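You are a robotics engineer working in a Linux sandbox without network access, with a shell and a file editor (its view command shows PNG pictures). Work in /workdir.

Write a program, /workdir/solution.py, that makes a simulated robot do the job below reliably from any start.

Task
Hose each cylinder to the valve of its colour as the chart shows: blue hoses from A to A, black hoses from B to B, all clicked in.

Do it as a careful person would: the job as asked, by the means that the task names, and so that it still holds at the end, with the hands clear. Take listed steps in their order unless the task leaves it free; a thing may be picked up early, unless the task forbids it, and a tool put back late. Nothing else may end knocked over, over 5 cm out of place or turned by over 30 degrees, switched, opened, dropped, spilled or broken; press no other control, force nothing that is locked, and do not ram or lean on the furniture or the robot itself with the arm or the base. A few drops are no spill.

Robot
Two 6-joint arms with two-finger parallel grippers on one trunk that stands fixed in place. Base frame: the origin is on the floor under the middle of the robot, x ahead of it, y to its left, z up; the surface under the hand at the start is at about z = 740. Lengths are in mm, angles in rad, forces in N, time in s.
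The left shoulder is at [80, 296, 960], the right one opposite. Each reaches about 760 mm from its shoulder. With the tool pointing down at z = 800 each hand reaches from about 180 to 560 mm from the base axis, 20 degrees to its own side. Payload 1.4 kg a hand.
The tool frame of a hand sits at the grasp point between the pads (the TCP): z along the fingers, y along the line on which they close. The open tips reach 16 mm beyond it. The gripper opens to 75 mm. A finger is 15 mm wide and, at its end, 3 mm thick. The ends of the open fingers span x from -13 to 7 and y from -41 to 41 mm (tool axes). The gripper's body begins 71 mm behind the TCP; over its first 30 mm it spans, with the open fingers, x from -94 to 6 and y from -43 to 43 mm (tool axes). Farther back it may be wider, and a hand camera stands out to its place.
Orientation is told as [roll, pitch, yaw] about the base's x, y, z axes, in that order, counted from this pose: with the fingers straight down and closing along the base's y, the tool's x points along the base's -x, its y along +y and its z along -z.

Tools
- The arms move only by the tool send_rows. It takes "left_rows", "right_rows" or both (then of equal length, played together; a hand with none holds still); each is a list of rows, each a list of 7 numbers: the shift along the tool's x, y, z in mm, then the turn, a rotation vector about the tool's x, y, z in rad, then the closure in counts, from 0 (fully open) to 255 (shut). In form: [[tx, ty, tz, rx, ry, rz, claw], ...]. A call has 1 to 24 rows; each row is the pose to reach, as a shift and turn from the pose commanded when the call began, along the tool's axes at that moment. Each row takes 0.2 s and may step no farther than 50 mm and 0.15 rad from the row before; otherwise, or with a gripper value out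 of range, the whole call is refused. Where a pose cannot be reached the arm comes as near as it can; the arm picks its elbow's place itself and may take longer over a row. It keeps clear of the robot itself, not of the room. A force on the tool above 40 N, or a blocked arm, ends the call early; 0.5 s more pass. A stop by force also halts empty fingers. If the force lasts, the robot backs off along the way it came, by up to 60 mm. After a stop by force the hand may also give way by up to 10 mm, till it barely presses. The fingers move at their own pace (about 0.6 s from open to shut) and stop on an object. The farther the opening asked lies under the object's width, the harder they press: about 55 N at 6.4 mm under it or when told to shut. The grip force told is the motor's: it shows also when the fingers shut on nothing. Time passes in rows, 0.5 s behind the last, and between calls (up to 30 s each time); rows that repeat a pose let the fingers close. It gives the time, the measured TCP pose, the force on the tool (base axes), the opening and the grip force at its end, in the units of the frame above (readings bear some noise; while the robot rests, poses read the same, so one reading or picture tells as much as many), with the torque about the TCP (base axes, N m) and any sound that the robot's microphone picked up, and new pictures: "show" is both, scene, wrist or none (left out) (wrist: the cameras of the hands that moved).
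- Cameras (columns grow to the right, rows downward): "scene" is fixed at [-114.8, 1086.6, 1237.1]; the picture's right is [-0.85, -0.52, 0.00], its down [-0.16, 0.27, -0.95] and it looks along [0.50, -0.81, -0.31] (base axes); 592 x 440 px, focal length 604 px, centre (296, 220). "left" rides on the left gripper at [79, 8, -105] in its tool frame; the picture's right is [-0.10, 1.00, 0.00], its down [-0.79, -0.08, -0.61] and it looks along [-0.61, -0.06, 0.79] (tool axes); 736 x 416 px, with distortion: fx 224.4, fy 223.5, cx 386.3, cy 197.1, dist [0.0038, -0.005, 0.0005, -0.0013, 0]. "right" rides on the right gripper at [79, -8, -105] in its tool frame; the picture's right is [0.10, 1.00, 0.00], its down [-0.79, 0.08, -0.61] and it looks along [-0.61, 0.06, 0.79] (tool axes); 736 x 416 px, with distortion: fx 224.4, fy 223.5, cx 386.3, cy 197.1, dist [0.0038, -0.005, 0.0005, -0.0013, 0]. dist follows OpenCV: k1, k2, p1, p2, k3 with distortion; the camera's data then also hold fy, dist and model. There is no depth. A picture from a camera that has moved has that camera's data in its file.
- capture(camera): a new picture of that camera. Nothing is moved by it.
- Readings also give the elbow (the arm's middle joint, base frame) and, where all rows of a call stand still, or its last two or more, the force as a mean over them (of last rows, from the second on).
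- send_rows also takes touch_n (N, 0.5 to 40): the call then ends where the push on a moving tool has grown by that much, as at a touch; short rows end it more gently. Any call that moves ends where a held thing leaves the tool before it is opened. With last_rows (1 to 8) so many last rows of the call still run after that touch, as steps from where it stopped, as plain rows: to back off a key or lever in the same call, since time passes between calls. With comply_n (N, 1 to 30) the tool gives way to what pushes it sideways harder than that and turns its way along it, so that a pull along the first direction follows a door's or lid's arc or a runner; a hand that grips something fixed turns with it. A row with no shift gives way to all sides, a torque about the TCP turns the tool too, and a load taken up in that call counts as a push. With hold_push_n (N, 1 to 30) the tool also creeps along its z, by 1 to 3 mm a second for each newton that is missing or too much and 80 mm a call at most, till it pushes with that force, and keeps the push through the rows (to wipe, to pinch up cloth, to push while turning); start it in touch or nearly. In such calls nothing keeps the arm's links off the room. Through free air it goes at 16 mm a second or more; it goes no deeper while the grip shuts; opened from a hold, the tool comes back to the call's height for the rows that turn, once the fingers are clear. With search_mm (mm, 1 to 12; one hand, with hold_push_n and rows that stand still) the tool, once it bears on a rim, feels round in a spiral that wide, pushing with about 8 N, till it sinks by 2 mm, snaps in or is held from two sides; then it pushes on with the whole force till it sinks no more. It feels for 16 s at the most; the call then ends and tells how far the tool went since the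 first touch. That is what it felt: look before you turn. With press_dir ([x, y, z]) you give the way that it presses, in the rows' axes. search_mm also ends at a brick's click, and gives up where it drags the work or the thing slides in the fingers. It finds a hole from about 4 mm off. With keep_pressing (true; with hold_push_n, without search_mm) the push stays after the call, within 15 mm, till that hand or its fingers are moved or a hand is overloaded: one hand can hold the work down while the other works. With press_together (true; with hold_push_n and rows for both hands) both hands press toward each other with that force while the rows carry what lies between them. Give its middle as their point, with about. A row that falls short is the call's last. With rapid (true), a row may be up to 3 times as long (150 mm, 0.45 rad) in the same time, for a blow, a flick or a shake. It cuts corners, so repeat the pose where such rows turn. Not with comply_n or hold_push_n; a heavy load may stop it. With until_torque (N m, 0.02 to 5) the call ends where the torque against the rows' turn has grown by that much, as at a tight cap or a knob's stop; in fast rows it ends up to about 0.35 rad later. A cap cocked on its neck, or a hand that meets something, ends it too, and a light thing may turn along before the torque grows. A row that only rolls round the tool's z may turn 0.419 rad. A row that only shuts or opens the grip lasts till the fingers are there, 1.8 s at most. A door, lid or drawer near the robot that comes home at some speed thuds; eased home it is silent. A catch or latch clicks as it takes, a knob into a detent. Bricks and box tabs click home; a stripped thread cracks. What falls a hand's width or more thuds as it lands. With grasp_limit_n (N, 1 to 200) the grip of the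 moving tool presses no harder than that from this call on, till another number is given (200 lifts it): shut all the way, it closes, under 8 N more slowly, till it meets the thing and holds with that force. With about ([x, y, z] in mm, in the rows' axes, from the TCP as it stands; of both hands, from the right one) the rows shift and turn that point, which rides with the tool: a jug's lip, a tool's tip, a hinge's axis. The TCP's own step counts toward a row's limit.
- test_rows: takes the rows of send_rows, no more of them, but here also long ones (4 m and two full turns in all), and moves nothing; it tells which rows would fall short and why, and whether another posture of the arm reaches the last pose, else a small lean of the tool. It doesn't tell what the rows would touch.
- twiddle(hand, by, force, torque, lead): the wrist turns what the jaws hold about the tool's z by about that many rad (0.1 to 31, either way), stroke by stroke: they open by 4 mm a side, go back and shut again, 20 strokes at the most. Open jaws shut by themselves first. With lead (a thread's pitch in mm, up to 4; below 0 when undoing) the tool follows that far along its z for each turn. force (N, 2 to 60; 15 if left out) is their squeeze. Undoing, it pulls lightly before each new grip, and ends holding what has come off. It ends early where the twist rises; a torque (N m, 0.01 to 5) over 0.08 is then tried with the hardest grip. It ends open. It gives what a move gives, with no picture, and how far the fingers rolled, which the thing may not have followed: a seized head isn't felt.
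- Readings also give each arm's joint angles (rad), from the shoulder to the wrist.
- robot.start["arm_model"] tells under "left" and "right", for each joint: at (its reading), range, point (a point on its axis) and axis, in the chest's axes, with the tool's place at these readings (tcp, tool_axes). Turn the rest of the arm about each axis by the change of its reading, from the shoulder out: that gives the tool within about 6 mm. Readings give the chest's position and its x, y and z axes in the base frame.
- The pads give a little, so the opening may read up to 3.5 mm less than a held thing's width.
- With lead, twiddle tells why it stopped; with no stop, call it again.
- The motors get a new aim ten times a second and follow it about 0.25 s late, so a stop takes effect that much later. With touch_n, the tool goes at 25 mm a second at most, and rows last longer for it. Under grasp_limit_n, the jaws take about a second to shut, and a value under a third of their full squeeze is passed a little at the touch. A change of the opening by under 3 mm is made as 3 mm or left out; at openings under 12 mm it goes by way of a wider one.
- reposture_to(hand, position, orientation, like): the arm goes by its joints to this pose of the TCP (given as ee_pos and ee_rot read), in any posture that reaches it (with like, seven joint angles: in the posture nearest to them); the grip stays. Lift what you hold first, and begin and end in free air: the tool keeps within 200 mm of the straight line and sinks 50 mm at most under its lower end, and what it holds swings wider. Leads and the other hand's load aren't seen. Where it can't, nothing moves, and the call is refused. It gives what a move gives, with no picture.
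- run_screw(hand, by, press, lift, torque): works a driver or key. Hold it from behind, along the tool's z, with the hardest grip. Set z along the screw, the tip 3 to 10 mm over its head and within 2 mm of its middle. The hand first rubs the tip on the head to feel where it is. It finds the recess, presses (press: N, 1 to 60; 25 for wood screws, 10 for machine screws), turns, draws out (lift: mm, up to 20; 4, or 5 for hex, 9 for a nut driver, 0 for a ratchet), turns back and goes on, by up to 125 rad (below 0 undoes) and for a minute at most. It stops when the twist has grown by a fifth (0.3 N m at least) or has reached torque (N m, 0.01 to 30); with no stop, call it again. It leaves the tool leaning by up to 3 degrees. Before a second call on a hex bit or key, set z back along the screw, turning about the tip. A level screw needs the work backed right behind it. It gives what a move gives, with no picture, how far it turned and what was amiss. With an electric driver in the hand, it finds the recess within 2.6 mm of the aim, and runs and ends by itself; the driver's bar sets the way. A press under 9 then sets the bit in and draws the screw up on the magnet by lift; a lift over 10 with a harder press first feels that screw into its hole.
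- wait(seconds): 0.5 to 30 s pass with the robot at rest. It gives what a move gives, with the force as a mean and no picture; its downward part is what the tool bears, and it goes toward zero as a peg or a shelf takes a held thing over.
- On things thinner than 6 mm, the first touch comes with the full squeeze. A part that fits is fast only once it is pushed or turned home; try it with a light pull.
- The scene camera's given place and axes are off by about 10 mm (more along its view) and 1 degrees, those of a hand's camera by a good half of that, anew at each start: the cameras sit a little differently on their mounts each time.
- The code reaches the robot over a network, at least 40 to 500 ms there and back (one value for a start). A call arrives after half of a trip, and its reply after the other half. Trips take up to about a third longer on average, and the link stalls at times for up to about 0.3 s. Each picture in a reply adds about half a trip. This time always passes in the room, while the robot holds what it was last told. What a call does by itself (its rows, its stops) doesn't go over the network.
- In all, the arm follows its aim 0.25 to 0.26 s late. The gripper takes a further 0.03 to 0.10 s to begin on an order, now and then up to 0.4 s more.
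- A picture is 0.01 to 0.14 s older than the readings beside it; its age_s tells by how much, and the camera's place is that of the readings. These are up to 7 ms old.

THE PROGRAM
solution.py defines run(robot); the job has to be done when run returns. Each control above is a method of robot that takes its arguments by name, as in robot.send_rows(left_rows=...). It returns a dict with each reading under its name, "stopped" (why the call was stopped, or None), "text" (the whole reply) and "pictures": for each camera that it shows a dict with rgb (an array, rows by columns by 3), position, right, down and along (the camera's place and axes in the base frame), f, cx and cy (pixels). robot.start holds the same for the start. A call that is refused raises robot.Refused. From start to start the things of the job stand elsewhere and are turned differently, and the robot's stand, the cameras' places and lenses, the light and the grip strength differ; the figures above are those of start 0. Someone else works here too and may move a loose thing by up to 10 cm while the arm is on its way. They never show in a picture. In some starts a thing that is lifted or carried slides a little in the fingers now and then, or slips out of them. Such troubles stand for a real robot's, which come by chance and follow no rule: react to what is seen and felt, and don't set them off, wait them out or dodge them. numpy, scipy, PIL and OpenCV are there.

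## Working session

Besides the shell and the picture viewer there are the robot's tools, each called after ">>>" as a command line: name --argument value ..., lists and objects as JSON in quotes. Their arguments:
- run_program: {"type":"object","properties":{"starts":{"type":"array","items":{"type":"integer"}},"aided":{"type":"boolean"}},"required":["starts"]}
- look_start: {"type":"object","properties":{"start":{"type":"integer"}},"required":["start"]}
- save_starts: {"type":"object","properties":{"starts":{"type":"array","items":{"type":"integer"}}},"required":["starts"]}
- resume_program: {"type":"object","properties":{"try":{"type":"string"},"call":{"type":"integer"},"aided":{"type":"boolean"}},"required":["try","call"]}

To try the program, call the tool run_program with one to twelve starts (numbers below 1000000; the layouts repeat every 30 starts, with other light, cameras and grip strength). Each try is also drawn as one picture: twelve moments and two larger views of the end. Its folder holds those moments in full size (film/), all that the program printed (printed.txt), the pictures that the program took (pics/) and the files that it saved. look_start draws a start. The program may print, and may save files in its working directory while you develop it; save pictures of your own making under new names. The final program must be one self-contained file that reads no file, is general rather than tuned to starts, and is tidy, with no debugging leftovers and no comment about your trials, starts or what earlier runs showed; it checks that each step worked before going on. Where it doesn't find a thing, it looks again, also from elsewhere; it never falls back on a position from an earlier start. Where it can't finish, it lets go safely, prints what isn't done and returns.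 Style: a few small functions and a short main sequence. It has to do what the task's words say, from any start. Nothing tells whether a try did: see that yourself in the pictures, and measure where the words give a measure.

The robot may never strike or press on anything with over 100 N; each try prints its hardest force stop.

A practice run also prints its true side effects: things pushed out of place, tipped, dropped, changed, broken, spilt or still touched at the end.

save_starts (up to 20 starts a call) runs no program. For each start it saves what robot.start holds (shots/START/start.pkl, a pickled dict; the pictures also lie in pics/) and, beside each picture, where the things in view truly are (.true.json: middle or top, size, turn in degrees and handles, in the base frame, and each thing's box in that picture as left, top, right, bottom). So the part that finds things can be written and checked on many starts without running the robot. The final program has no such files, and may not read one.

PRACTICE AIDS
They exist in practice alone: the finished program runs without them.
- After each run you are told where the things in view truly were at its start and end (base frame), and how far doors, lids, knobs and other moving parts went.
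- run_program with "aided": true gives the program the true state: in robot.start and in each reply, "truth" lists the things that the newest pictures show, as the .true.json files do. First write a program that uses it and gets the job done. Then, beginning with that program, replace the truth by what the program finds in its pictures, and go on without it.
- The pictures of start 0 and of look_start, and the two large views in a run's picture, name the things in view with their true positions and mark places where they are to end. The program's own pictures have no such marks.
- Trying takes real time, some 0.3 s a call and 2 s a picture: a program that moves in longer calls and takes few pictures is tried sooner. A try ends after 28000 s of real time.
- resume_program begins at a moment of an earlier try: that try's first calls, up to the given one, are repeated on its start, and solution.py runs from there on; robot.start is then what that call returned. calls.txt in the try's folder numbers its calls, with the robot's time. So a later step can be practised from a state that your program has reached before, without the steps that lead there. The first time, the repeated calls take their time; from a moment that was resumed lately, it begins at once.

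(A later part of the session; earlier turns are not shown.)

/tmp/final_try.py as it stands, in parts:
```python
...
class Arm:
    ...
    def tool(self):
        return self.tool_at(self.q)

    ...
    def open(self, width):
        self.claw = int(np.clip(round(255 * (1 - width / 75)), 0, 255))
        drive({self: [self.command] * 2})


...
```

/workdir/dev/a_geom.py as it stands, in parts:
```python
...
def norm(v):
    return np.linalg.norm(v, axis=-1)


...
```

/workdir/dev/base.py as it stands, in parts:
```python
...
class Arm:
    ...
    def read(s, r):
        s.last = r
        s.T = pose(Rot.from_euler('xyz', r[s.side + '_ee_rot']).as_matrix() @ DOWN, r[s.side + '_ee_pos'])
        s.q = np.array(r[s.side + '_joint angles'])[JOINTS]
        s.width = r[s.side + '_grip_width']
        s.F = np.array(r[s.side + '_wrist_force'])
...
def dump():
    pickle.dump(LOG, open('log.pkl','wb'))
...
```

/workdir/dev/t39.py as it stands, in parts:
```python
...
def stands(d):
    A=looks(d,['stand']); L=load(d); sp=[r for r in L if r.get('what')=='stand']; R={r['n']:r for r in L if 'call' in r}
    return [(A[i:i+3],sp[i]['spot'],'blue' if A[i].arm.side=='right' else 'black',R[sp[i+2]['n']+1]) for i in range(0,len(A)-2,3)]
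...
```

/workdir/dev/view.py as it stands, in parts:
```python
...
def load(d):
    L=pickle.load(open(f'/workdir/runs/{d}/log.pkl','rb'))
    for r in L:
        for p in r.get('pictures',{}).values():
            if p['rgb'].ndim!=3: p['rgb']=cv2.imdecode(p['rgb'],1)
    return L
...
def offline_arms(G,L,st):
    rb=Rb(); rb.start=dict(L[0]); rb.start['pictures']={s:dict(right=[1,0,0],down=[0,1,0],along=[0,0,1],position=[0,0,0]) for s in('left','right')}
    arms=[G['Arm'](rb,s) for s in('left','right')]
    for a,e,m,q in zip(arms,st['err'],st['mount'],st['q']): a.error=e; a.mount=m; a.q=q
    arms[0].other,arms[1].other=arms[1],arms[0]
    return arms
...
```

```bash
cd /workdir/dev; cat > t121.py <<'EOF'
# table of all standing looks in debug runs: offset of the plug from the spot and from the holder, and the outcome
from view import *
import re,os
G={'dbg':dbg,'keep':keep}
for f in 'a_geom b_kin c_arm'.split(): exec(open(f+'.py').read(),G)
globals().update(G)
def nums(s): return [float(x) for x in re.findall(r'-?\d+\.?\d*',s)]
def job(d):
    p=f'/workdir/runs/{d}/log.pkl'
    if not os.path.exists(p): return []
    L=pickle.load(open(p,'rb')); notes=[l for l in open('/workdir/runs/%s/notes.txt'%d).read().split('\n') if l.startswith('[')]
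    looks=[r for r in L if r.get('tag')=='look' and r.get('what')=='stand']; out=[]
    if not looks: return []
    arms=offline_arms(G,L,looks[0]['st'])
    for i in range(0,len(looks)-2,3):
        r=looks[i+2]; k=r['side']=='right'; arm=arms[k]
        for a,q in zip(arms,r['st']['q']): a.q=q
        n=r['n']; N=lambda l:int(l[1:].split()[0])
        nxt=min([N(l) for l in notes if 'STEP' in l and N(l)>n]+[1e9])
        mine=[l for l in notes if n<N(l)<=nxt and 'STEP' not in l]
        steps=[l for l in notes if 'STEP' in l and N(l)<=n]
        prev=[l for l in notes if 'MISHAP' in l and len(steps)>1 and N(steps[-2])<N(l)<=N(steps[-1])]
        sl=[l for l in mine if 'standing [' in l]; tk=[l for l in mine if '] take ' in l]; ms=[l for l in mine if 'MISHAP' in l]
        v=nums(sl[0].split('standing')[1]) if sl else []
        g=r['st']['grip'][1-k]
        out.append(dict(d=d,n=n,k=k,spot=r['spot'],holder=arm.other.tool[:3,3],bend=g['bend'],found=v[:4],take=nums(tk[0].split('take')[1]) if tk else None,mis=ms[0].split('MISHAP')[1] if ms else '',prev=prev[-1].split('MISHAP')[1] if prev else '',hose=steps[-1].split('STEP')[1][:9]))
    return out
from multiprocessing import Pool
ds=[d.split('/')[-1] for r in '049,052,053,055,056,057'.split(',') for d in sorted(glob.glob('/workdir/runs/%s_*'%r))]
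R=sum(Pool(2).map(job,ds,1),[]); pickle.dump(R,open('/workdir/v/stands.pkl','wb')); print(len(R))
EOF
time python3 t121.py; cat > t122.py <<'EOF'
import pickle,numpy as np
np.set_printoptions(precision=1,suppress=True,linewidth=200)
R=pickle.load(open('/workdir/v/stands.pkl','rb')); A=[]
for r in R:
    s=-1 if r['k'] else 1; side=np.sign(r['holder'][0]-r['spot'][0])
    p=np.array(r['take'][:3] if r['take'] else r['found'][1:4] if r['found'] else [np.nan]*3)
    o=(p-r['spot'])[:2]*[side,s]; ax=np.array(r['take'][3:5])*[side,s] if r['take'] else np.zeros(2)
    sc=r['found'][0] if r['found'] else 0
    if r['mis'] or r['prev'] or np.linalg.norm(o)>22 or sc<0.8: print(r['d'][1:3],r['d'][9:],r['n'],'lr'[r['k']],r['hose'],'sc',sc,'off',o,'tilt',np.degrees(ax).round(),'| after:',r['prev'][-22:],'| ->',r['mis'][-22:])
    else: A.append([*o,*np.degrees(ax),sc])
A=np.array(A); print(len(A),np.percentile(A,[2,10,50,90,98],axis=0))
EOF
python3 t122.py
```

```text
534
49 102 869 l  (5, 3) b sc 0 off [nan nan] tilt [0. 0.] | after: nd is caught in a hose | ->  was not seen standing
49 102 883 l  (5, 3) b sc 0 off [nan nan] tilt [0. 0.] | after:  was not seen standing | ->  was not seen standing
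49 102 896 l  (5, 3) b sc 0.65 off [35.5  4. ] tilt [0. 0.] | after:  was not seen standing | ->  was not seen standing
49 102 934 l  (5, 3) b sc 0 off [nan nan] tilt [0. 0.] | after:  | ->  was not seen standing
49 102 948 l  (5, 3) b sc 0 off [nan nan] tilt [0. 0.] | after:  was not seen standing | ->  was not seen standing
49 102 961 l  (5, 3) b sc 0 off [nan nan] tilt [0. 0.] | after:  was not seen standing | ->  was not seen standing
49 102 1023 l  (5, 3) b sc 0.76 off [ 40.5 -12. ] tilt [0. 0.] | after:  | -> s now the measured one
49 102 1038 l  (5, 3) b sc 0.86 off [ 37.8 -12.4] tilt [19. 11.] | after: s now the measured one | -> 
49 105 755 l  (1, 11)  sc 0.82 off [ -3.8 -26. ] tilt [0. 0.] | after: d not go into its port | -> e plug is out of reach
49 105 768 l  (1, 11)  sc 0.83 off [9.6 0.7] tilt [12. 11.] | after: e plug is out of reach | -> s missed the free plug
49 105 790 l  (1, 11)  sc 0.81 off [0.6 1.9] tilt [ 8. 10.] | after: s missed the free plug | -> s missed the free plug
49 113 575 l  (1, 11)  sc 0.74 off [-14.3 -30.7] tilt [23. 11.] | after:  | -> s missed the free plug
49 113 600 l  (1, 11)  sc 0.72 off [  9.1 -68.4] tilt [26. 10.] | after: s missed the free plug | -> s missed the free plug
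49 113 625 l  (1, 11)  sc 0 off [nan nan] tilt [0. 0.] | after: s missed the free plug | ->  was not seen standing
49 113 825 r  (4, 2) b sc 0.98 off [ 25.6 -10.9] tilt [16. 11.] | after:  | -> 
49 68 175 r  (8, 6) b sc 0.97 off [ 18.3 -17.9] tilt [12. 11.] | after:  | -> 
49 68 703 l  (1, 11)  sc 0.7 off [-19. -18.] tilt [0. 0.] | after: d not go into its port | ->  was not seen standing
49 68 717 l  (1, 11)  sc 0 off [nan nan] tilt [0. 0.] | after:  was not seen standing | ->  was not seen standing
49 68 731 l  (1, 11)  sc 0 off [nan nan] tilt [0. 0.] | after:  was not seen standing | ->  was not seen standing
49 71 299 l  (5, 3) b sc 0.9 off [15.3 28. ] tilt [0. 0.] | after:  | ->  was not seen standing
49 71 312 l  (5, 3) b sc 0 off [nan nan] tilt [0. 0.] | after:  was not seen standing | ->  was not seen standing
49 71 476 r  (0, 10)  sc 0.93 off [10.  16.4] tilt [-2. 10.] | after:  | -> s missed the free plug
49 71 496 r  (0, 10)  sc 0.91 off [70.9 -7.4] tilt [22. 11.] | after: s missed the free plug | -> s missed the free plug
49 71 517 r  (0, 10)  sc 0 off [nan nan] tilt [0. 0.] | after: s missed the free plug | ->  was not seen standing
49 71 575 r  (0, 10)  sc 0.95 off [-0.7 -6. ] tilt [0. 0.] | after:  | -> e plug is out of reach
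49 71 588 r  (0, 10)  sc 0.94 off [  4.3 -12. ] tilt [0. 0.] | after: e plug is out of reach | -> e plug is out of reach
49 71 601 r  (0, 10)  sc 0.94 off [-0.7 -8. ] tilt [0. 0.] | after: e plug is out of reach | -> e plug is out of reach
49 71 683 r  (0, 10)  sc 0 off [nan nan] tilt [0. 0.] | after:  | ->  was not seen standing
49 71 696 r  (0, 10)  sc 0 off [nan nan] tilt [0. 0.] | after:  was not seen standing | ->  was not seen standing
49 71 709 r  (0, 10)  sc 0 off [nan nan] tilt [0. 0.] | after:  was not seen standing | ->  was not seen standing
49 71 836 r  (0, 10)  sc 0.97 off [ 29. -20.] tilt [ 7. 10.] | after:  | -> 
49 74 295 l  (5, 3) b sc 0.91 off [29.3 21.5] tilt [ 2. 10.] | after:  | -> s missed the free plug
49 74 316 l  (5, 3) b sc 0.89 off [59.5 17.9] tilt [15. 11.] | after: s missed the free plug | -> s missed the free plug
49 74 338 l  (5, 3) b sc 0.76 off [73.1 -1. ] tilt [20. 11.] | after: s missed the free plug | -> s missed the free plug
49 74 557 l  (5, 3) b sc 0.88 off [-5.  34.3] tilt [-2.  8.] | after: d not go into its port | -> s missed the free plug
49 74 577 l  (5, 3) b sc 0.86 off [10.9 12. ] tilt [0. 0.] | after: s missed the free plug | -> e plug is out of reach
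49 74 590 l  (5, 3) b sc 0.88 off [10.9 14. ] tilt [0. 0.] | after: e plug is out of reach | -> e plug is out of reach
49 74 804 l  (5, 3) b sc 0.79 off [13.  -7.1] tilt [20. 11.] | after:  | -> 
49 74 925 l  (5, 3) b sc 0.79 off [13.2 -6.4] tilt [20. 11.] | after: d not go into its port | -> 
49 74 1089 l  (5, 3) b sc 0.83 off [16.1 -4.4] tilt [21. 11.] | after: d not go into its port | -> 
49 81 177 l  (5, 3) b sc 0.88 off [52.4 68. ] tilt [-18.  11.] | after:  | -> 
49 81 817 l  (9, 7) b sc 0 off [nan nan] tilt [0. 0.] | after: d not go into its port | ->  was not seen standing
49 81 830 l  (9, 7) b sc 0 off [nan nan] tilt [0. 0.] | after:  was not seen standing | ->  was not seen standing
49 81 843 l  (9, 7) b sc 0 off [nan nan] tilt [0. 0.] | after:  was not seen standing | ->  was not seen standing
49 81 934 l  (9, 7) b sc 0.75 off [-6.2 -6.3] tilt [17. 12.] | after:  | -> 
49 92 761 l  (1, 11)  sc 0.93 off [ 6.8 17.6] tilt [ 9. 11.] | after: d not go into its port | -> s missed the free plug
49 92 785 l  (1, 11)  sc 0.82 off [13.1  7.5] tilt [22. 11.] | after: s missed the free plug | -> s missed the free plug
49 92 810 l  (1, 11)  sc 0.79 off [20.  -3.6] tilt [36. 11.] | after: s missed the free plug | -> s missed the free plug
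49 92 1065 r  (1, 11)  sc 0 off [nan nan] tilt [0. 0.] | after:  | ->  was not seen standing
49 95 66 l  (9, 7) b sc 0.71 off [56.2 -8. ] tilt [0. 0.] | after:  | ->  was not seen standing
49 95 79 l  (9, 7) b sc 0 off [nan nan] tilt [0. 0.] | after:  was not seen standing | ->  was not seen standing
49 95 92 l  (9, 7) b sc 0.76 off [39.1 14.7] tilt [-1. 11.] | after:  was not seen standing | -> s missed the free plug
49 95 542 l  (5, 3) b sc 0.89 off [2.  0.9] tilt [13. 11.] | after: d not go into its port | -> 
49 95 1009 l  (1, 11)  sc 0.91 off [  5.3 -25.4] tilt [ 9. 11.] | after:  | -> 
49 96 357 r  (8, 6) b sc 0.98 off [ 9.5 -7.2] tilt [14. 10.] | after: d not go into its port | -> 
49 96 512 r  (8, 6) b sc 0.98 off [5.8 4.8] tilt [14. 11.] | after: d not go into its port | -> 
49 96 670 r  (8, 6) b sc 0.96 off [20.1 27.3] tilt [15. 10.] | after: d not go into its port | -> s missed the free plug
49 96 691 r  (8, 6) b sc 0.99 off [18.9 23.4] tilt [18. 10.] | after: s missed the free plug | -> 
49 96 819 r  (8, 6) b sc 0.98 off [17.5 22.2] tilt [16. 11.] | after: d not go into its port | -> 
49 96 977 r  (8, 6) b sc 0.97 off [20.8 21. ] tilt [18. 10.] | after: d not go into its port | -> 
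49 96 1134 r  (8, 6) b sc 0.98 off [21.8 21.7] tilt [19. 10.] | after: d not go into its port | -> 
52 113 241 l  (9, 7) b sc 0.88 off [ 1.7 -0.3] tilt [ 6. 11.] | after: nd is caught in a hose | -> 
52 113 436 l  (9, 7) b sc 0.7 off [17.2 -7.6] tilt [-23.  11.] | after: s now the measured one | -> s missed the free plug
52 113 479 l  (9, 7) b sc 0.71 off [36.8 -6. ] tilt [0. 0.] | after:  | ->  was not seen standing
52 113 492 l  (9, 7) b sc 0.7 off [ 29.2 -42. ] tilt [0. 0.] | after:  was not seen standing | ->  was not seen standing
52 113 505 l  (9, 7) b sc 0.87 off [  6.5 -29.9] tilt [15. 11.] | after:  was not seen standing | -> 
52 113 682 r  (9, 7) b sc 0.7 off [36.8 42. ] tilt [0. 0.] | after: d not go into its port | -> s now the measured one
52 113 702 r  (9, 7) b sc 0.68 off [36.8 42. ] tilt [0. 0.] | after: s now the measured one | -> e plug is out of reach
52 113 716 r  (9, 7) b sc 0.7 off [39.8 46. ] tilt [0. 0.] | after: e plug is out of reach | -> e plug is out of reach
52 113 776 l  (9, 7) b sc 0.72 off [  0.7 -10.1] tilt [-16.  21.] | after:  | -> s missed the free plug
52 113 798 l  (9, 7) b sc 0.78 off [ 25.5 -21.1] tilt [23. 11.] | after: s missed the free plug | -> 
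52 113 1066 r  (9, 7) b sc 0.73 off [-7.2 50. ] tilt [0. 0.] | after: nd is caught in a hose | ->  was not seen standing
52 113 1080 r  (9, 7) b sc 0.75 off [56.2 46. ] tilt [0. 0.] | after:  was not seen standing | -> e plug is out of reach
52 113 1093 r  (9, 7) b sc 0.77 off [36.5 -1. ] tilt [ -9. -28.] | after: e plug is out of reach | -> s missed the free plug
52 68 528 r  (4, 2) b sc 0.97 off [ 12.7 -18. ] tilt [12. 10.] | after:  | -> 
52 68 982 l  (1, 11)  sc 0.74 off [2.1 1.8] tilt [11. 11.] | after: d not go into its port | -> 
52 71 70 l  (9, 7) b sc 0.91 off [ 6. -3.] tilt [0. 0.] | after:  | ->  out of the right hand
52 71 133 l  (9, 7) b sc 0.7 off [  9.  -17.1] tilt [21. 11.] | after:  | -> s missed the free plug
52 71 155 l  (9, 7) b sc 0.77 off [  0.9 -18.4] tilt [ 7. 11.] | after: s missed the free plug | -> 
52 71 1046 l  (1, 11)  sc 0.89 off [1.3 9.4] tilt [ 8. 10.] | after: d not go into its port | -> 
52 71 1230 l  (1, 11)  sc 0.86 off [ 0.3 26. ] tilt [2. 9.] | after: d not go into its port | -> s missed the free plug
52 74 455 r  (5, 3) b sc 0 off [nan nan] tilt [0. 0.] | after: d not go into its port | ->  was not seen standing
52 74 468 r  (5, 3) b sc 0.87 off [  6.3 -23.8] tilt [13. 13.] | after:  was not seen standing | -> 
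52 74 579 r  (5, 3) b sc 0.87 off [  2.5 -18.8] tilt [11. 11.] | after: d not go into its port | -> 
52 74 736 r  (5, 3) b sc 0.88 off [-3.4 -4.8] tilt [10. 11.] | after: d not go into its port | -> 
52 74 932 r  (5, 3) b sc 0 off [nan nan] tilt [0. 0.] | after: d not go into its port | ->  was not seen standing
52 74 945 r  (5, 3) b sc 0 off [nan nan] tilt [0. 0.] | after:  was not seen standing | ->  was not seen standing
52 74 958 r  (5, 3) b sc 0.84 off [64.3 11.4] tilt [36. 11.] | after:  was not seen standing | -> s missed the free plug
52 74 1188 r  (4, 2) b sc 0.74 off [3.8 5.7] tilt [ 9. 19.] | after:  | -> 
52 81 506 l  (1, 11)  sc 0 off [nan nan] tilt [0. 0.] | after:  | ->  was not seen standing
52 81 519 l  (1, 11)  sc 0.65 off [-25.9 -12.3] tilt [34. 10.] | after:  was not seen standing | -> s missed the free plug
52 81 546 l  (1, 11)  sc 0.68 off [-23.4 -24.4] tilt [28. 10.] | after: s missed the free plug | -> s missed the free plug
52 81 639 l  (1, 11)  sc 0.76 off [-20.2   2.3] tilt [-10.  10.] | after:  | -> s missed the free plug
52 81 660 l  (1, 11)  sc 0.7 off [-19.5  -1. ] tilt [-16.  11.] | after: s missed the free plug | -> s missed the free plug
52 81 683 l  (1, 11)  sc 0.7 off [-26.4   2. ] tilt [0. 0.] | after: s missed the free plug | ->  was not seen standing
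52 92 763 l  (0, 10)  sc 0 off [nan nan] tilt [0. 0.] | after: d not go into its port | ->  was not seen standing
52 92 777 l  (0, 10)  sc 0 off [nan nan] tilt [0. 0.] | after:  was not seen standing | ->  was not seen standing
52 92 791 l  (0, 10)  sc 0 off [nan nan] tilt [0. 0.] | after:  was not seen standing | ->  was not seen standing
52 95 110 l  (9, 7) b sc 0.82 off [  0.9 -22. ] tilt [0. 0.] | after:  | -> e plug is out of reach
52 95 123 l  (9, 7) b sc 0.82 off [-8.3 -8.7] tilt [-14.  -7.] | after: e plug is out of reach | -> 
53 113 819 r  (4, 2) b sc 0.98 off [27.4 -8.3] tilt [16. 11.] | after:  | -> 
53 120 991 r  (4, 2) b sc 0.96 off [-4.3  8.4] tilt [10. 10.] | after: d not go into its port | -> 
53 123 795 l  (1, 11)  sc 0.84 off [-3.3  6. ] tilt [12. 10.] | after: d not go into its port | -> 
53 123 1013 l  (1, 11)  sc 0.86 off [3.3 7.1] tilt [18. 10.] | after: d not go into its port | -> 
53 124 68 l  (9, 7) b sc 0.79 off [  3.  -10.5] tilt [ 9. 11.] | after:  | -> 
53 127 324 l  (5, 3) b sc 0.86 off [-4.4 -4.5] tilt [11. 11.] | after:  | -> s missed the free plug
53 127 352 l  (5, 3) b sc 0.81 off [  0. -13.] tilt [0. 0.] | after: s missed the free plug | -> e plug is out of reach
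53 127 369 l  (5, 3) b sc 0.85 off [ 5. -6.] tilt [0. 0.] | after: e plug is out of reach | -> e plug is out of reach
53 127 430 l  (5, 3) b sc 0.9 off [ 12. -11.] tilt [0. 0.] | after:  | -> e plug is out of reach
53 127 447 l  (5, 3) b sc 0.89 off [ 12. -11.] tilt [0. 0.] | after: e plug is out of reach | -> e plug is out of reach
53 127 464 l  (5, 3) b sc 0.9 off [ 14. -11.] tilt [0. 0.] | after: e plug is out of reach | -> e plug is out of reach
53 133 566 l  (1, 11)  sc 0.82 off [ -9.3 -32. ] tilt [0. 0.] | after:  | -> e plug is out of reach
53 133 579 l  (1, 11)  sc 0.85 off [ 3.6 -4.5] tilt [10. 11.] | after: e plug is out of reach | -> 
53 136 119 l  (9, 7) b sc 0.88 off [  6.5 -10.9] tilt [ 8. 11.] | after:  | -> s missed the free plug
53 136 147 l  (9, 7) b sc 0.84 off [  1.6 -10.4] tilt [ 8. 11.] | after: s missed the free plug | -> s missed the free plug
53 136 172 l  (9, 7) b sc 0.82 off [  1.3 -10. ] tilt [ 7. 11.] | after: s missed the free plug | -> s missed the free plug
53 136 217 l  (9, 7) b sc 0.81 off [-9.9 -9. ] tilt [ 3. 11.] | after:  | -> s missed the free plug
53 136 245 l  (9, 7) b sc 0.84 off [ -1.5 -11. ] tilt [ 7. 11.] | after: s missed the free plug | -> s missed the free plug
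53 136 273 l  (9, 7) b sc 0.85 off [ 1.  -8.5] tilt [ 8. 11.] | after: s missed the free plug | -> s missed the free plug
53 136 409 l  (9, 7) b sc 0.77 off [-0.6 -6. ] tilt [-4. 11.] | after:  | -> s missed the free plug
53 136 431 l  (9, 7) b sc 0 off [nan nan] tilt [0. 0.] | after: s missed the free plug | ->  was not seen standing
53 136 444 l  (9, 7) b sc 0 off [nan nan] tilt [0. 0.] | after:  was not seen standing | ->  was not seen standing
53 136 665 r  (8, 6) b sc 0.96 off [-1.7 -3.3] tilt [12. 11.] | after:  | -> s missed the free plug
53 136 690 r  (8, 6) b sc 0.96 off [-7.9 -7. ] tilt [ 9. 11.] | after: s missed the free plug | -> s missed the free plug
53 136 718 r  (8, 6) b sc 0.95 off [-5.5 -5.3] tilt [10. 11.] | after: s missed the free plug | -> s missed the free plug
53 137 230 l  (9, 7) b sc 0.82 off [  5.5 -22. ] tilt [0. 0.] | after: d not go into its port | -> e plug is out of reach
53 137 243 l  (9, 7) b sc 0.83 off [ -1.5 -22. ] tilt [0. 0.] | after: e plug is out of reach | -> e plug is out of reach
53 137 256 l  (9, 7) b sc 0.82 off [  7.5 -22. ] tilt [0. 0.] | after: e plug is out of reach | -> e plug is out of reach
53 71 97 r  (9, 7) b sc 0 off [nan nan] tilt [0. 0.] | after:  out of the right hand | ->  was not seen standing
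53 71 111 r  (9, 7) b sc 0 off [nan nan] tilt [0. 0.] | after:  was not seen standing | ->  was not seen standing
53 71 124 r  (9, 7) b sc 0 off [nan nan] tilt [0. 0.] | after:  was not seen standing | ->  was not seen standing
53 71 183 l  (9, 7) b sc 0.78 off [ -7.1 -13.8] tilt [ 9. 14.] | after:  | -> 
53 71 325 r  (8, 6) b sc 0.96 off [8. 4.] tilt [0. 0.] | after:  | -> d out of the left hand
53 71 367 r  (8, 6) b sc 0.93 off [23.9 16.9] tilt [16. 11.] | after:  | -> s missed the free plug
53 71 388 r  (8, 6) b sc 0.95 off [ 7. -6.] tilt [0. 0.] | after: s missed the free plug | -> e plug is out of reach
53 71 401 r  (8, 6) b sc 0.95 off [ 7. -6.] tilt [0. 0.] | after: e plug is out of reach | -> e plug is out of reach
53 71 468 r  (8, 6) b sc 0.93 off [ 7. -6.] tilt [0. 0.] | after:  | -> e plug is out of reach
53 71 481 r  (8, 6) b sc 0.92 off [10.  2.] tilt [0. 0.] | after: e plug is out of reach | -> e plug is out of reach
53 71 494 r  (8, 6) b sc 0.92 off [ 7. -6.] tilt [0. 0.] | after: e plug is out of reach | -> e plug is out of reach
53 71 586 r  (8, 6) b sc 0.92 off [ 7. -6.] tilt [0. 0.] | after:  | ->  was not seen standing
53 71 599 r  (8, 6) b sc 0.89 off [54. -8.] tilt [0. 0.] | after:  was not seen standing | -> e plug is out of reach
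53 71 612 r  (8, 6) b sc 0.86 off [54. -8.] tilt [0. 0.] | after: e plug is out of reach | -> e plug is out of reach
53 71 691 r  (8, 6) b sc 0.91 off [ 9. -6.] tilt [0. 0.] | after:  | -> e plug is out of reach
53 71 704 r  (8, 6) b sc 0.92 off [ 9. -6.] tilt [0. 0.] | after: e plug is out of reach | -> e plug is out of reach
53 71 717 r  (8, 6) b sc 0.9 off [ 9. -6.] tilt [0. 0.] | after: e plug is out of reach | -> e plug is out of reach
53 71 772 l  (5, 3) b sc 0.73 off [-3.2 27.1] tilt [ 4. 12.] | after:  | -> s missed the free plug
53 71 794 l  (5, 3) b sc 0.72 off [ 8. 40.] tilt [0. 0.] | after: s missed the free plug | -> e plug is out of reach
53 71 807 l  (5, 3) b sc 0.76 off [-6.4 23.7] tilt [ 2. 14.] | after: e plug is out of reach | -> s missed the free plug
55 127 1120 l  (1, 11)  sc 0.9 off [-4.  7.] tilt [ 1. 10.] | after: d not go into its port | -> 
55 140 938 r  (0, 10)  sc 0.96 off [ 31.4 -15.8] tilt [ 7. 10.] | after:  | -> s missed the free plug
55 140 960 r  (0, 10)  sc 0.95 off [31.8 -9.7] tilt [ 7. 10.] | after: s missed the free plug | -> 
55 140 1107 r  (0, 10)  sc 0.63 off [33.7 45.4] tilt [-43.  11.] | after: d not go into its port | -> s missed the free plug
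55 140 1131 r  (0, 10)  sc 0.8 off [33. 58.] tilt [-31.  10.] | after: s missed the free plug | -> 
55 142 304 l  (5, 3) b sc 0 off [nan nan] tilt [0. 0.] | after:  | ->  was not seen standing
55 142 317 l  (5, 3) b sc 0.76 off [  8.5 -21.2] tilt [-1. 26.] | after:  was not seen standing | -> s missed the free plug
55 142 339 l  (5, 3) b sc 0.82 off [  1.6 -14.4] tilt [-4. 21.] | after: s missed the free plug | -> s missed the free plug
55 142 384 l  (5, 3) b sc 0.77 off [ -4.  -15.7] tilt [-19.  18.] | after:  | -> s missed the free plug
55 142 409 l  (5, 3) b sc 0.82 off [ 39.7 -17.6] tilt [ 1. 17.] | after: s missed the free plug | -> s missed the free plug
55 142 433 l  (5, 3) b sc 0.82 off [ 52.1 -21.5] tilt [11. 22.] | after: s missed the free plug | -> s missed the free plug
55 142 479 l  (5, 3) b sc 0.8 off [66.8  1.4] tilt [16. 22.] | after:  | -> s missed the free plug
55 142 502 l  (5, 3) b sc 0.78 off [61.6 -8.8] tilt [16. 11.] | after: s missed the free plug | -> s missed the free plug
55 142 522 l  (5, 3) b sc 0.81 off [ 61.  -10.3] tilt [17. 11.] | after: s missed the free plug | -> s missed the free plug
55 142 638 l  (5, 3) b sc 0.8 off [ 57.1 -11.6] tilt [17. 13.] | after:  | -> s missed the free plug
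55 142 659 l  (5, 3) b sc 0.79 off [60.8 -4. ] tilt [14. 20.] | after: s missed the free plug | -> s missed the free plug
55 142 681 l  (5, 3) b sc 0.78 off [58.2 -9.6] tilt [20. 15.] | after: s missed the free plug | -> s missed the free plug
55 142 724 l  (5, 3) b sc 0.79 off [ 62.4 -16. ] tilt [22. 15.] | after:  | -> s missed the free plug
55 142 746 l  (5, 3) b sc 0.8 off [ 67.  -12.8] tilt [21. 17.] | after: s missed the free plug | -> s missed the free plug
55 142 769 l  (5, 3) b sc 0.8 off [ 66.  -17.5] tilt [22. 15.] | after: s missed the free plug | -> s missed the free plug
55 144 903 l  (1, 11)  sc 0.88 off [ 0.  -1.5] tilt [ 0. 10.] | after: d not go into its port | -> 
55 144 1139 l  (1, 11)  sc 0.87 off [2.  1.6] tilt [ 1. 10.] | after: d not go into its port | -> 
55 146 804 r  (0, 10)  sc 0 off [nan nan] tilt [0. 0.] | after: d not go into its port | ->  was not seen standing
55 146 817 r  (0, 10)  sc 0 off [nan nan] tilt [0. 0.] | after:  was not seen standing | ->  was not seen standing
55 146 830 r  (0, 10)  sc 0.77 off [61.1 47.7] tilt [18. 18.] | after:  was not seen standing | -> s missed the free plug
56 152 316 l  (1, 11)  sc 0.91 off [-5.9  5.5] tilt [ 1. 16.] | after: d not go into its port | -> s missed the free plug
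56 152 338 l  (1, 11)  sc 0.92 off [-9.8  8.2] tilt [ 2. 16.] | after: s missed the free plug | -> 
56 158 451 l  (1, 11)  sc 0.93 off [-5.6  0.7] tilt [ 0. 15.] | after: d not go into its port | -> s missed the free plug
56 160 343 l  (1, 11)  sc 0.89 off [-5.4  5.6] tilt [ 1. 15.] | after: d not go into its port | -> s missed the free plug
56 160 364 l  (1, 11)  sc 0.89 off [-3.  4.] tilt [ 1. 14.] | after: s missed the free plug | -> 
56 164 446 l  (1, 11)  sc 0.84 off [13.4 33. ] tilt [ 8. 24.] | after: d not go into its port | -> s missed the free plug
56 164 470 l  (1, 11)  sc 0.88 off [38.9 24.4] tilt [11. 17.] | after: s missed the free plug | -> s missed the free plug
56 164 495 l  (1, 11)  sc 0.79 off [37.1 13.8] tilt [ 6. 13.] | after: s missed the free plug | -> s missed the free plug
56 166 376 l  (1, 11)  sc 0.82 off [-5.7 -0.2] tilt [ 0. 15.] | after: d not go into its port | -> s missed the free plug
56 166 396 l  (1, 11)  sc 0.82 off [-5.2 -3.7] tilt [ 1. 14.] | after: s missed the free plug | -> s missed the free plug
56 166 417 l  (1, 11)  sc 0.84 off [-1.8 -6.1] tilt [ 2. 13.] | after: s missed the free plug | -> s missed the free plug
56 170 422 l  (1, 11)  sc 0.77 off [12.9 27. ] tilt [ 2. 11.] | after: d not go into its port | -> 
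57 183 819 l  (1, 11)  sc 0.88 off [2.5 3.4] tilt [12. 10.] | after: d not go into its port | -> 
57 187 340 r  (8, 6) b sc 0.97 off [ 7.2 11. ] tilt [ 5. 11.] | after: d not go into its port | -> s missed the free plug
57 187 362 r  (8, 6) b sc 0.96 off [ 32.1 -14.5] tilt [20. 11.] | after: s missed the free plug | -> s missed the free plug
57 187 387 r  (8, 6) b sc 0.93 off [ 51. -37.] tilt [0. 0.] | after: s missed the free plug | ->  was not seen standing
57 188 272 r  (8, 6) b sc 0.96 off [ 18. -19.] tilt [11. 11.] | after:  | -> 
57 188 928 l  (1, 11)  sc 0.9 off [1.  2.1] tilt [11. 11.] | after: d not go into its port | -> 
57 196 546 r  (4, 2) b sc 0.96 off [-7.6 -1.5] tilt [ 6. 11.] | after:  | -> s missed the free plug
57 196 571 r  (4, 2) b sc 0.96 off [-7.9 -2.4] tilt [ 6. 11.] | after: s missed the free plug | -> s missed the free plug
57 196 596 r  (4, 2) b sc 0.95 off [-7.3 -3.2] tilt [ 8. 11.] | after: s missed the free plug | -> s missed the free plug
57 202 761 l  (1, 11)  sc 0.85 off [-0.6 14.3] tilt [ 7. 10.] | after: d not go into its port | -> 
57 202 896 l  (1, 11)  sc 0.85 off [12.5 38.2] tilt [ 6. 10.] | after: d not go into its port | -> s missed the free plug
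57 202 918 l  (1, 11)  sc 0.65 off [ 7.3 50.6] tilt [19. 11.] | after: s missed the free plug | -> s missed the free plug
57 202 939 l  (1, 11)  sc 0 off [nan nan] tilt [0. 0.] | after: s missed the free plug | ->  was not seen standing
57 202 1000 l  (1, 11)  sc 0.84 off [ -5.6 -28.3] tilt [22. 10.] | after:  | -> 
57 204 717 l  (1, 11)  sc 0.85 off [ 3.6 -0.8] tilt [11. 11.] | after: d not go into its port | -> 
57 204 889 l  (1, 11)  sc 0.86 off [2.7 4.2] tilt [10. 10.] | after: d not go into its port | -> 
333 [[ -8.  -16.2   0.3  10.1   0.8]
 [ -4.7 -12.    2.4  10.4   0.8]
 [  0.8  -7.7   8.3  10.7   0.9]
 [  5.1  -2.7  10.7  11.2   1. ]
 [  8.4   0.3  12.9  13.6   1. ]]
real	0m6.257s
user	0m7.407s
sys	0m3.598s
```

```bash
cd /workdir/dev; cat t118.py | head -40; python3 t118.py 057 1 2>&1 | cut -c1-200 | head -24; grep -h "plan " ../runs/057_*/notes.txt | grep -o "1,11 [^|]*" | tr '\n' ';'
```

```text
# true tilt minus the model's of a held plug at each hover picture, for one port
import pickle,sys,glob,re,numpy as np
port=int(sys.argv[2]); side='left' if port%4<2 else 'right'
for d in sorted(glob.glob('/workdir/runs/%s_start*'%sys.argv[1])):
    L=pickle.load(open(d+'/log.pkl','rb'))
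    truth={r['n']:r['truth'] for r in L if r.get('truth') and r.get('pictures')}
    ev=[]; hose=None; span=[]
    for l in open(d+'/notes.txt'):
        if not l.startswith('['): continue
        n=int(l[1:].split()[0]); m=re.search(r'STEP \((\d+), (\d+)\)',l)
        if m: hose=int(m[1]),int(m[2])
        if hose and port in hose:
            span.append(n)
            if '] take ' in l: ev.append((n,'TAKE'))
            if '] land '+side in l: ev.append((n+.5,'L'))
            if '] drag '+side in l: ev.append((n,'R'+l.split()[-1]))
            if '] pulse '+side in l: ev.append((n,'*' if 'True' in l else '.'))
    if not span: continue
    for h in L:
        if h.get('tag')=='hover' and h['side']==side and span[0]<=h['n']<=span[-1]:
            c=(h['plug']@[-19,0,0,1])[:3]
            t=min((t for t in truth.get(h['n'],[]) if 'plug' in t['name']),key=lambda t:np.linalg.norm(t['centre']-c),default=None)
            if t and np.linalg.norm(t['centre']-c)<25 and t['tilt']>4: ev.append((h['n'],'%+.0f'%(t['tilt']-np.degrees(np.arccos(-h['plug'][2,0])))))
    print(d[-3:],*[e for _,e in sorted(ev)][:60])
182 TAKE -0 +0 L +0 -1 -0 -1 -1 -0 +0 R5.7 *
183 TAKE L R4.2 L R3.4 . . L R2.1 L TAKE L R6.4 *
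187 TAKE L R4.5 . *
188 TAKE L R3.4 . . . . . L R1.5 L R1.2 L R2.1 L R-0.8 L R0.9 TAKE L R5.8 *
190 TAKE -2 -2 L -2 -3 -3 -3 -2 -3 -3 R6.6 *
191 TAKE -3 -2 -3 L -3 -3 -3 -3 -3 -3 -3 -3 -3 -3 R6.8 . . *
194 TAKE -2 -2 L -2 -2 -3 -2 -3 -3 -2 -2 -3 R6.8 *
196 TAKE L R7.5 *
200 TAKE -0 -0 L -0 -1 -1 -0 -0 -1 R5.0 *
202 TAKE L R5.5 L R3.1 . . . . . L TAKE L R7.1 . . . . L TAKE TAKE TAKE L R12.8
204 TAKE L R3.7 . . . . . L R2.4 L TAKE L R3.4 . . . . . L R2.2 L R3.1 L TAKE L R6.2 *
206 TAKE -0 -1 L -1 -0 -1 -1 -1 -1 -1 -1 -1 R6.0 *
1,11 429@-55[-30,-30]/1@80 ;1,11 223@-35[-30,-30]/1@80 ;1,11 429@-55[-30,-30]/1@80 ;1,11 429@-55[-30,-30]/1@80 ;1,11 429@-55[-30,-30]/1@80 ;1,11 572@-60*[-30,-30]/1@80 ;1,11 429@-55[-30,-30]/1@80 ;1,11 382@-50[-30,-30]/1@80 ;1,11 429@-55[-30,-30]/1@80 ;1,11 223@-35[-30,-30]/1@80 ;1,11 523@-55[-30,-30]/1@80 ;1,11 223@-35[-30,-30]/1@80 ;
```

```bash
cd /workdir/dev; for s in 188 204 183; do echo $s; grep "plan " ../runs/057_start$s/notes.txt | cut -c1-230; awk '/STEP \(1, 11\)/{f=1} /DONE \(1, 11\)/{f=0} f' ../runs/057_start$s/notes.txt | grep "pulse left\|drag left\|top\|take" | sed -e 's/^\[[0-9]* [0-9]*s\]//' -e 's/\(hole [-0-9.]* \[[^]]*\]\).*\(\[[^]]*\]?* press\)/\1 .. \2/' | cut -c1-130 | head -11; done
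```

```text
188
[38 72s] plan 9,7 0@-90/0@90 | 8,6 11@-65/294@55[-30,30] | 5,3 112@-80[-30,-30]/0@90 | 0,10 0@-90/305@80[0,-32] | 1,11 429@-55[-30,-30]/1@80 | 4,2 86@-55[-30,30]/355@55[-30,30] |
 take left [229.8  -9.6 740.8] axis [ 0.046  0.188 -0.981] miss [ 0.46  0.21 -0.57  0.    0.    0.  ] 0.05 13.4
 top q0.59[-2.2  0.2] q0.59[ 0.8 -1.2]
 drag left 59 hole -1.7 [ 7.6 -3.1 -0.2] .. [ 0.6 -0.8 -0.7] press 4.0 side 1.4 upright 3.4
 pulse left 0.7 25+5 [ 4.7 -2.9 -2.5] [ 5.  -2.9 -3.2] sunk 4.0 False
 pulse left -2.5 25+6 [ 5.  -3.4 -3.2] [ 5.7 -4.6 -3.9] sunk 4.7 False
 pulse left -5.6 14+0 [ 5.6 -4.1 -3.5] [ 5.1 -1.5 -3.3] sunk 4.1 False
 pulse left 3.8 28+6 [ 5.3 -4.1 -4.1] [ 5.7 -4.4 -4.6] sunk 5.4 False
 pulse left 7.0 28+5 [ 5.5 -4.4 -4.4] [ 5.7 -4.6 -4.4] sunk 5.2 False
 drag left 59 hole 1.2 [12.7 -4.2 -1.3] .. [ 1.6 -0.2 -1.9] press 4.0 side 1.6 upright 1.5
 drag left 59 hole 1.4 [10.7 -5.1 -1.5] .. [ 4.8 -0.2 -2.1] press 6.0 side 2.6 upright 1.2
 drag left 59 hole 1.4 [ 7.  -1.4 -1.4] .. [ 5.2 -0.2 -2.6] press 5.0 side 0.4 upright 2.1
204
[38 69s] plan 9,7 0@-90/0@90 | 8,6 11@-65/294@55[-30,30] | 5,3 112@-80[-30,-30]/0@90 | 0,10 0@-90/305@80[0,-32] | 1,11 523@-55[-30,-30]/1@80 | 4,2 86@-55[-30,30]/355@55[-30,30] |
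 take left [234.4 -13.8 740.1] axis [ 0.092  0.184 -0.979] miss [-1.87  1.51  1.03 -0.01 -0.    0.  ] 0.05 13.2
 top q0.60[-3.5  0. ] q0.60[ 2.  -0.7]
 drag left 59 hole 0.1 [ 7.5 -2.1 -0.9] .. [ 1.8 -0.8 -1.8] press 4.0 side 0.7 upright 3.7
 pulse left 0.7 25+4 [ 4.9 -2.9 -4.1] [ 5.8 -2.6 -4.9] sunk 4.6 False
 pulse left -2.5 19+6 [ 5.7 -2.8 -4.8] [ 5.9 -2.9 -4.9] sunk 4.5 False
 pulse left 3.8 27+5 [ 6.2 -3.8 -5.5] [ 5.5 -2.6 -5.8] sunk 5.4 False
 pulse left 7.0 28+5 [ 6.4 -3.8 -5.7] [ 6.4 -4.1 -6. ] sunk 5.6 False
 pulse left -5.6 14+0 [ 7.9 -2.7 -4.9] [ 8.  -3.2 -4.9] sunk 4.6 False
 drag left 59 hole 3.0 [ 6.4 -4.3 -2.5] .. [ 3.9  0.4 -2.9] press 4.0 side 0.3 upright 2.4
 take left [233.6  -0.8 741.1] axis [ 0.187  0.184 -0.965] miss [-0.64  0.63  0.67  0.   -0.   -0.  ] 0.08 13.5
 top q0.55[-2.5 -0.1] q0.59[ 2.  -0.7]
183
[43 80s] plan 9,7 0@-90/0@90 | 8,6 11@-65/294@55[-30,30] | 5,3 112@-80[-30,-30]/0@90 | 0,10 0@-90/305@80[0,-32] | 1,11 223@-35[-30,-30]/1@80 | 4,2 86@-55[-30,30]/318@35[-30,30] |
 take left [259.8  -9.5 741.3] axis [ 0.105  0.188 -0.977] miss [-0.88  1.25 -0.58  0.   -0.01  0.  ] 0.02 13.3
 top q0.70[-0.7  0.4] q0.52[ 0. -2.]
 drag left 59 hole -3.3 [8.4 0.4 0.5] .. [-0.5  0.3 -0.7] press 4.0 side -0.2 upright 4.2
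 drag left 59 hole 1.1 [ 7.4  0.5 -1.3] .. [ 3.  -0.4 -2.4] press 6.0 side 0.1 upright 3.4
 pulse left 0.7 25+3 [ 6.3 -1.1 -3. ] [ 6.8 -1.5 -3.1] sunk 3.6 False
 pulse left -2.5 26+5 [ 6.6 -1.8 -3.3] [ 6.7 -2.3 -3. ] sunk 3.5 False
 drag left 59 hole 3.0 [ 6.5  3.3 -2.6] .. [ 3.  -0.7 -3.3] press 4.0 side -0.2 upright 2.1
 take left [264.5   3.4 741.6] axis [ 0.211  0.183 -0.96 ] miss [-2.49  2.56  1.18 -0.01 -0.01  0.01] 0.05 11.9
 top q0.74[-0.5  0.3] q0.52[-0.2 -2. ]
 drag left 59 hole -4.7 [ 9.5 -0.2  1.1] .. [-2.1 -0.3 -0.5] press 4.0 side 0.2 upright 6.4
 pulse left 0.7 25+4 [ 0.3 -2.4 -4.6] [ 0.5 -1.9 -9.5] sunk 11.4 True
```

```bash
cd /workdir/dev; diff <(sed -n '/^TAKE_SLANT/,/^def let_go/p' ../runs/056_start152/solution.py) <(sed -n '/^TAKE_SLANT/,/^def let_go/p' ../runs/057_start187/solution.py); echo ======; diff <(sed -n '/^TAKE_SLANT/,/^def let_go/p' ../runs/055_start140/solution.py) <(sed -n '/^TAKE_SLANT/,/^def let_go/p' ../runs/056_start152/solution.py); echo =====;  diff <(sed -n '/^TAKE_SLANT/,/^def let_go/p' ../runs/057_start187/solution.py) <(sed -n '/^TAKE_SLANT/,/^def let_go/p' g_take.py); for x in 057_start187:340 057_start202:896 056_start152:316 056_start158:451 056_start164:446 056_start166:376; do d=${x%:*}; n=${x#*:}; echo $x; awk -v n=$n '{k=substr($1,2)+0} k>n && k<n+12' ../runs/$d/notes.txt | grep " T \|take" | cut -c1-150; done
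```

```text
60c60
<     """Grips the standing plug from the side; where room is short, the closing fingers right it, and it tips forward a little."""
---
>     """Grips the standing plug from the side; where room is short, the closing fingers right it a little."""
62,64c62,63
<     middle, (righted, roll) = apply(plug, [-24, 0, 0]), choices((0, 0.5, 1), np.arange(0, 6.28, 0.1))
<     righting = righted * np.clip(plug[0, 0], -0.25, 0.25)
<     plugs = shift(middle) @ turn(0, 0.38 * arm.sign * abs(righting)) @ turn(1, righting) @ shift(-middle) @ plug
---
>     middle, (righting, roll) = apply(plug, [-24, 0, 0]), choices(np.arange(-8, 9) * 0.025, np.arange(0, 6.28, 0.05))
>     plugs = shift(middle) @ turn(1, righting) @ shift(-middle) @ plug
68c67,68
<     best = arm.best_of(poses, 100 * norm(at[:, :2, 1] - [arm.sign, 0]) + 3 * in_hoses + 8 * righted, plate.solid, 2)
---
>     cost = 100 * norm(at[:, :2, 1] - [arm.sign, 0]) + 3 * in_hoses + abs(righting / 0.04) ** 3
>     best = arm.best_of(poses, cost, plate.solid, 2)
79c79
<     dbg('take', arm.side, (arm.tool @ plug)[:3, 3].round(1), 'axis', (arm.tool @ plug)[:3, 0], 'miss', untwist(inv(at) @ arm.tool).round(2), righted[best], arm.width)
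---
>     dbg('take', arm.side, (arm.tool @ plug)[:3, 3].round(1), 'axis', (arm.tool @ plug)[:3, 0], 'miss', untwist(inv(at) @ arm.tool).round(2), righting[best].round(3), arm.width)
======
60c60
<     """Grips the standing plug from the side; where room is short, the closing fingers right it sideways."""
---
>     """Grips the standing plug from the side; where room is short, the closing fingers right it, and it tips forward a little."""
63c63,64
<     plugs = shift(middle) @ turn(1, righted * np.clip(plug[0, 0], -0.25, 0.25)) @ shift(-middle) @ plug
---
>     righting = righted * np.clip(plug[0, 0], -0.25, 0.25)
>     plugs = shift(middle) @ turn(0, 0.38 * arm.sign * abs(righting)) @ turn(1, righting) @ shift(-middle) @ plug
=====
057_start187:340
[341 570s]    T ([261, -9, 759], 9) ([206, 36, 787], 1)
[348 583s] take right [262.8 -11.  740.1] axis [-0.093 -0.185 -0.978] miss [ 2.09  1.46  0.89 -0.    0.01  0.  ] 0.0 0.0
057_start202:896
[897 1120s]    T ([450, -39, 788], 4) ([506, 142, 787], 3) ([394, -39, 788], 4) ([450, 142, 788], 3)
[904 1135s] take left [277.1  38.2 739.9] axis [ 0.097  0.183 -0.978] miss [-0.36  0.75  0.58 -0.    0.   -0.  ] 0.0 0.0
056_start152:316
[317 528s]    T ([294, -42, 793], 2) ([230, -3, 758], 16)
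[323 539s] take left [224.1   5.5 741.1] axis [ 0.014  0.272 -0.962] miss [-1.4   1.87  1.29 -0.   -0.    0.  ] 1.0 0.0
056_start158:451
[452 701s]    T ([303, -33, 792], 1) ([235, 1, 758], 16)
[458 711s] take left [224.4   0.7 741.8] axis [ 0.007  0.267 -0.964] miss [-1.65  1.38  0.64 -0.01  0.    0.  ] 1.0 0.0
056_start164:446
[447 569s]    T ([271, 20, 758], 14) ([212, -40, 791], 2)
[455 580s] take left [256.6  33.  739.3] axis [-0.148  0.418 -0.896] miss [ 3.39 -1.95  0.59  0.    0.   -0.  ] 1.0 0.0
056_start166:376
[377 590s]    T ([281, -35, 793], 0) ([214, 1, 758], 16)
[382 598s] take left [224.3  -0.2 741.2] axis [ 0.007  0.257 -0.966] miss [-1.58  0.66 -0.39  0.   -0.    0.  ] 1.0 0.0
```

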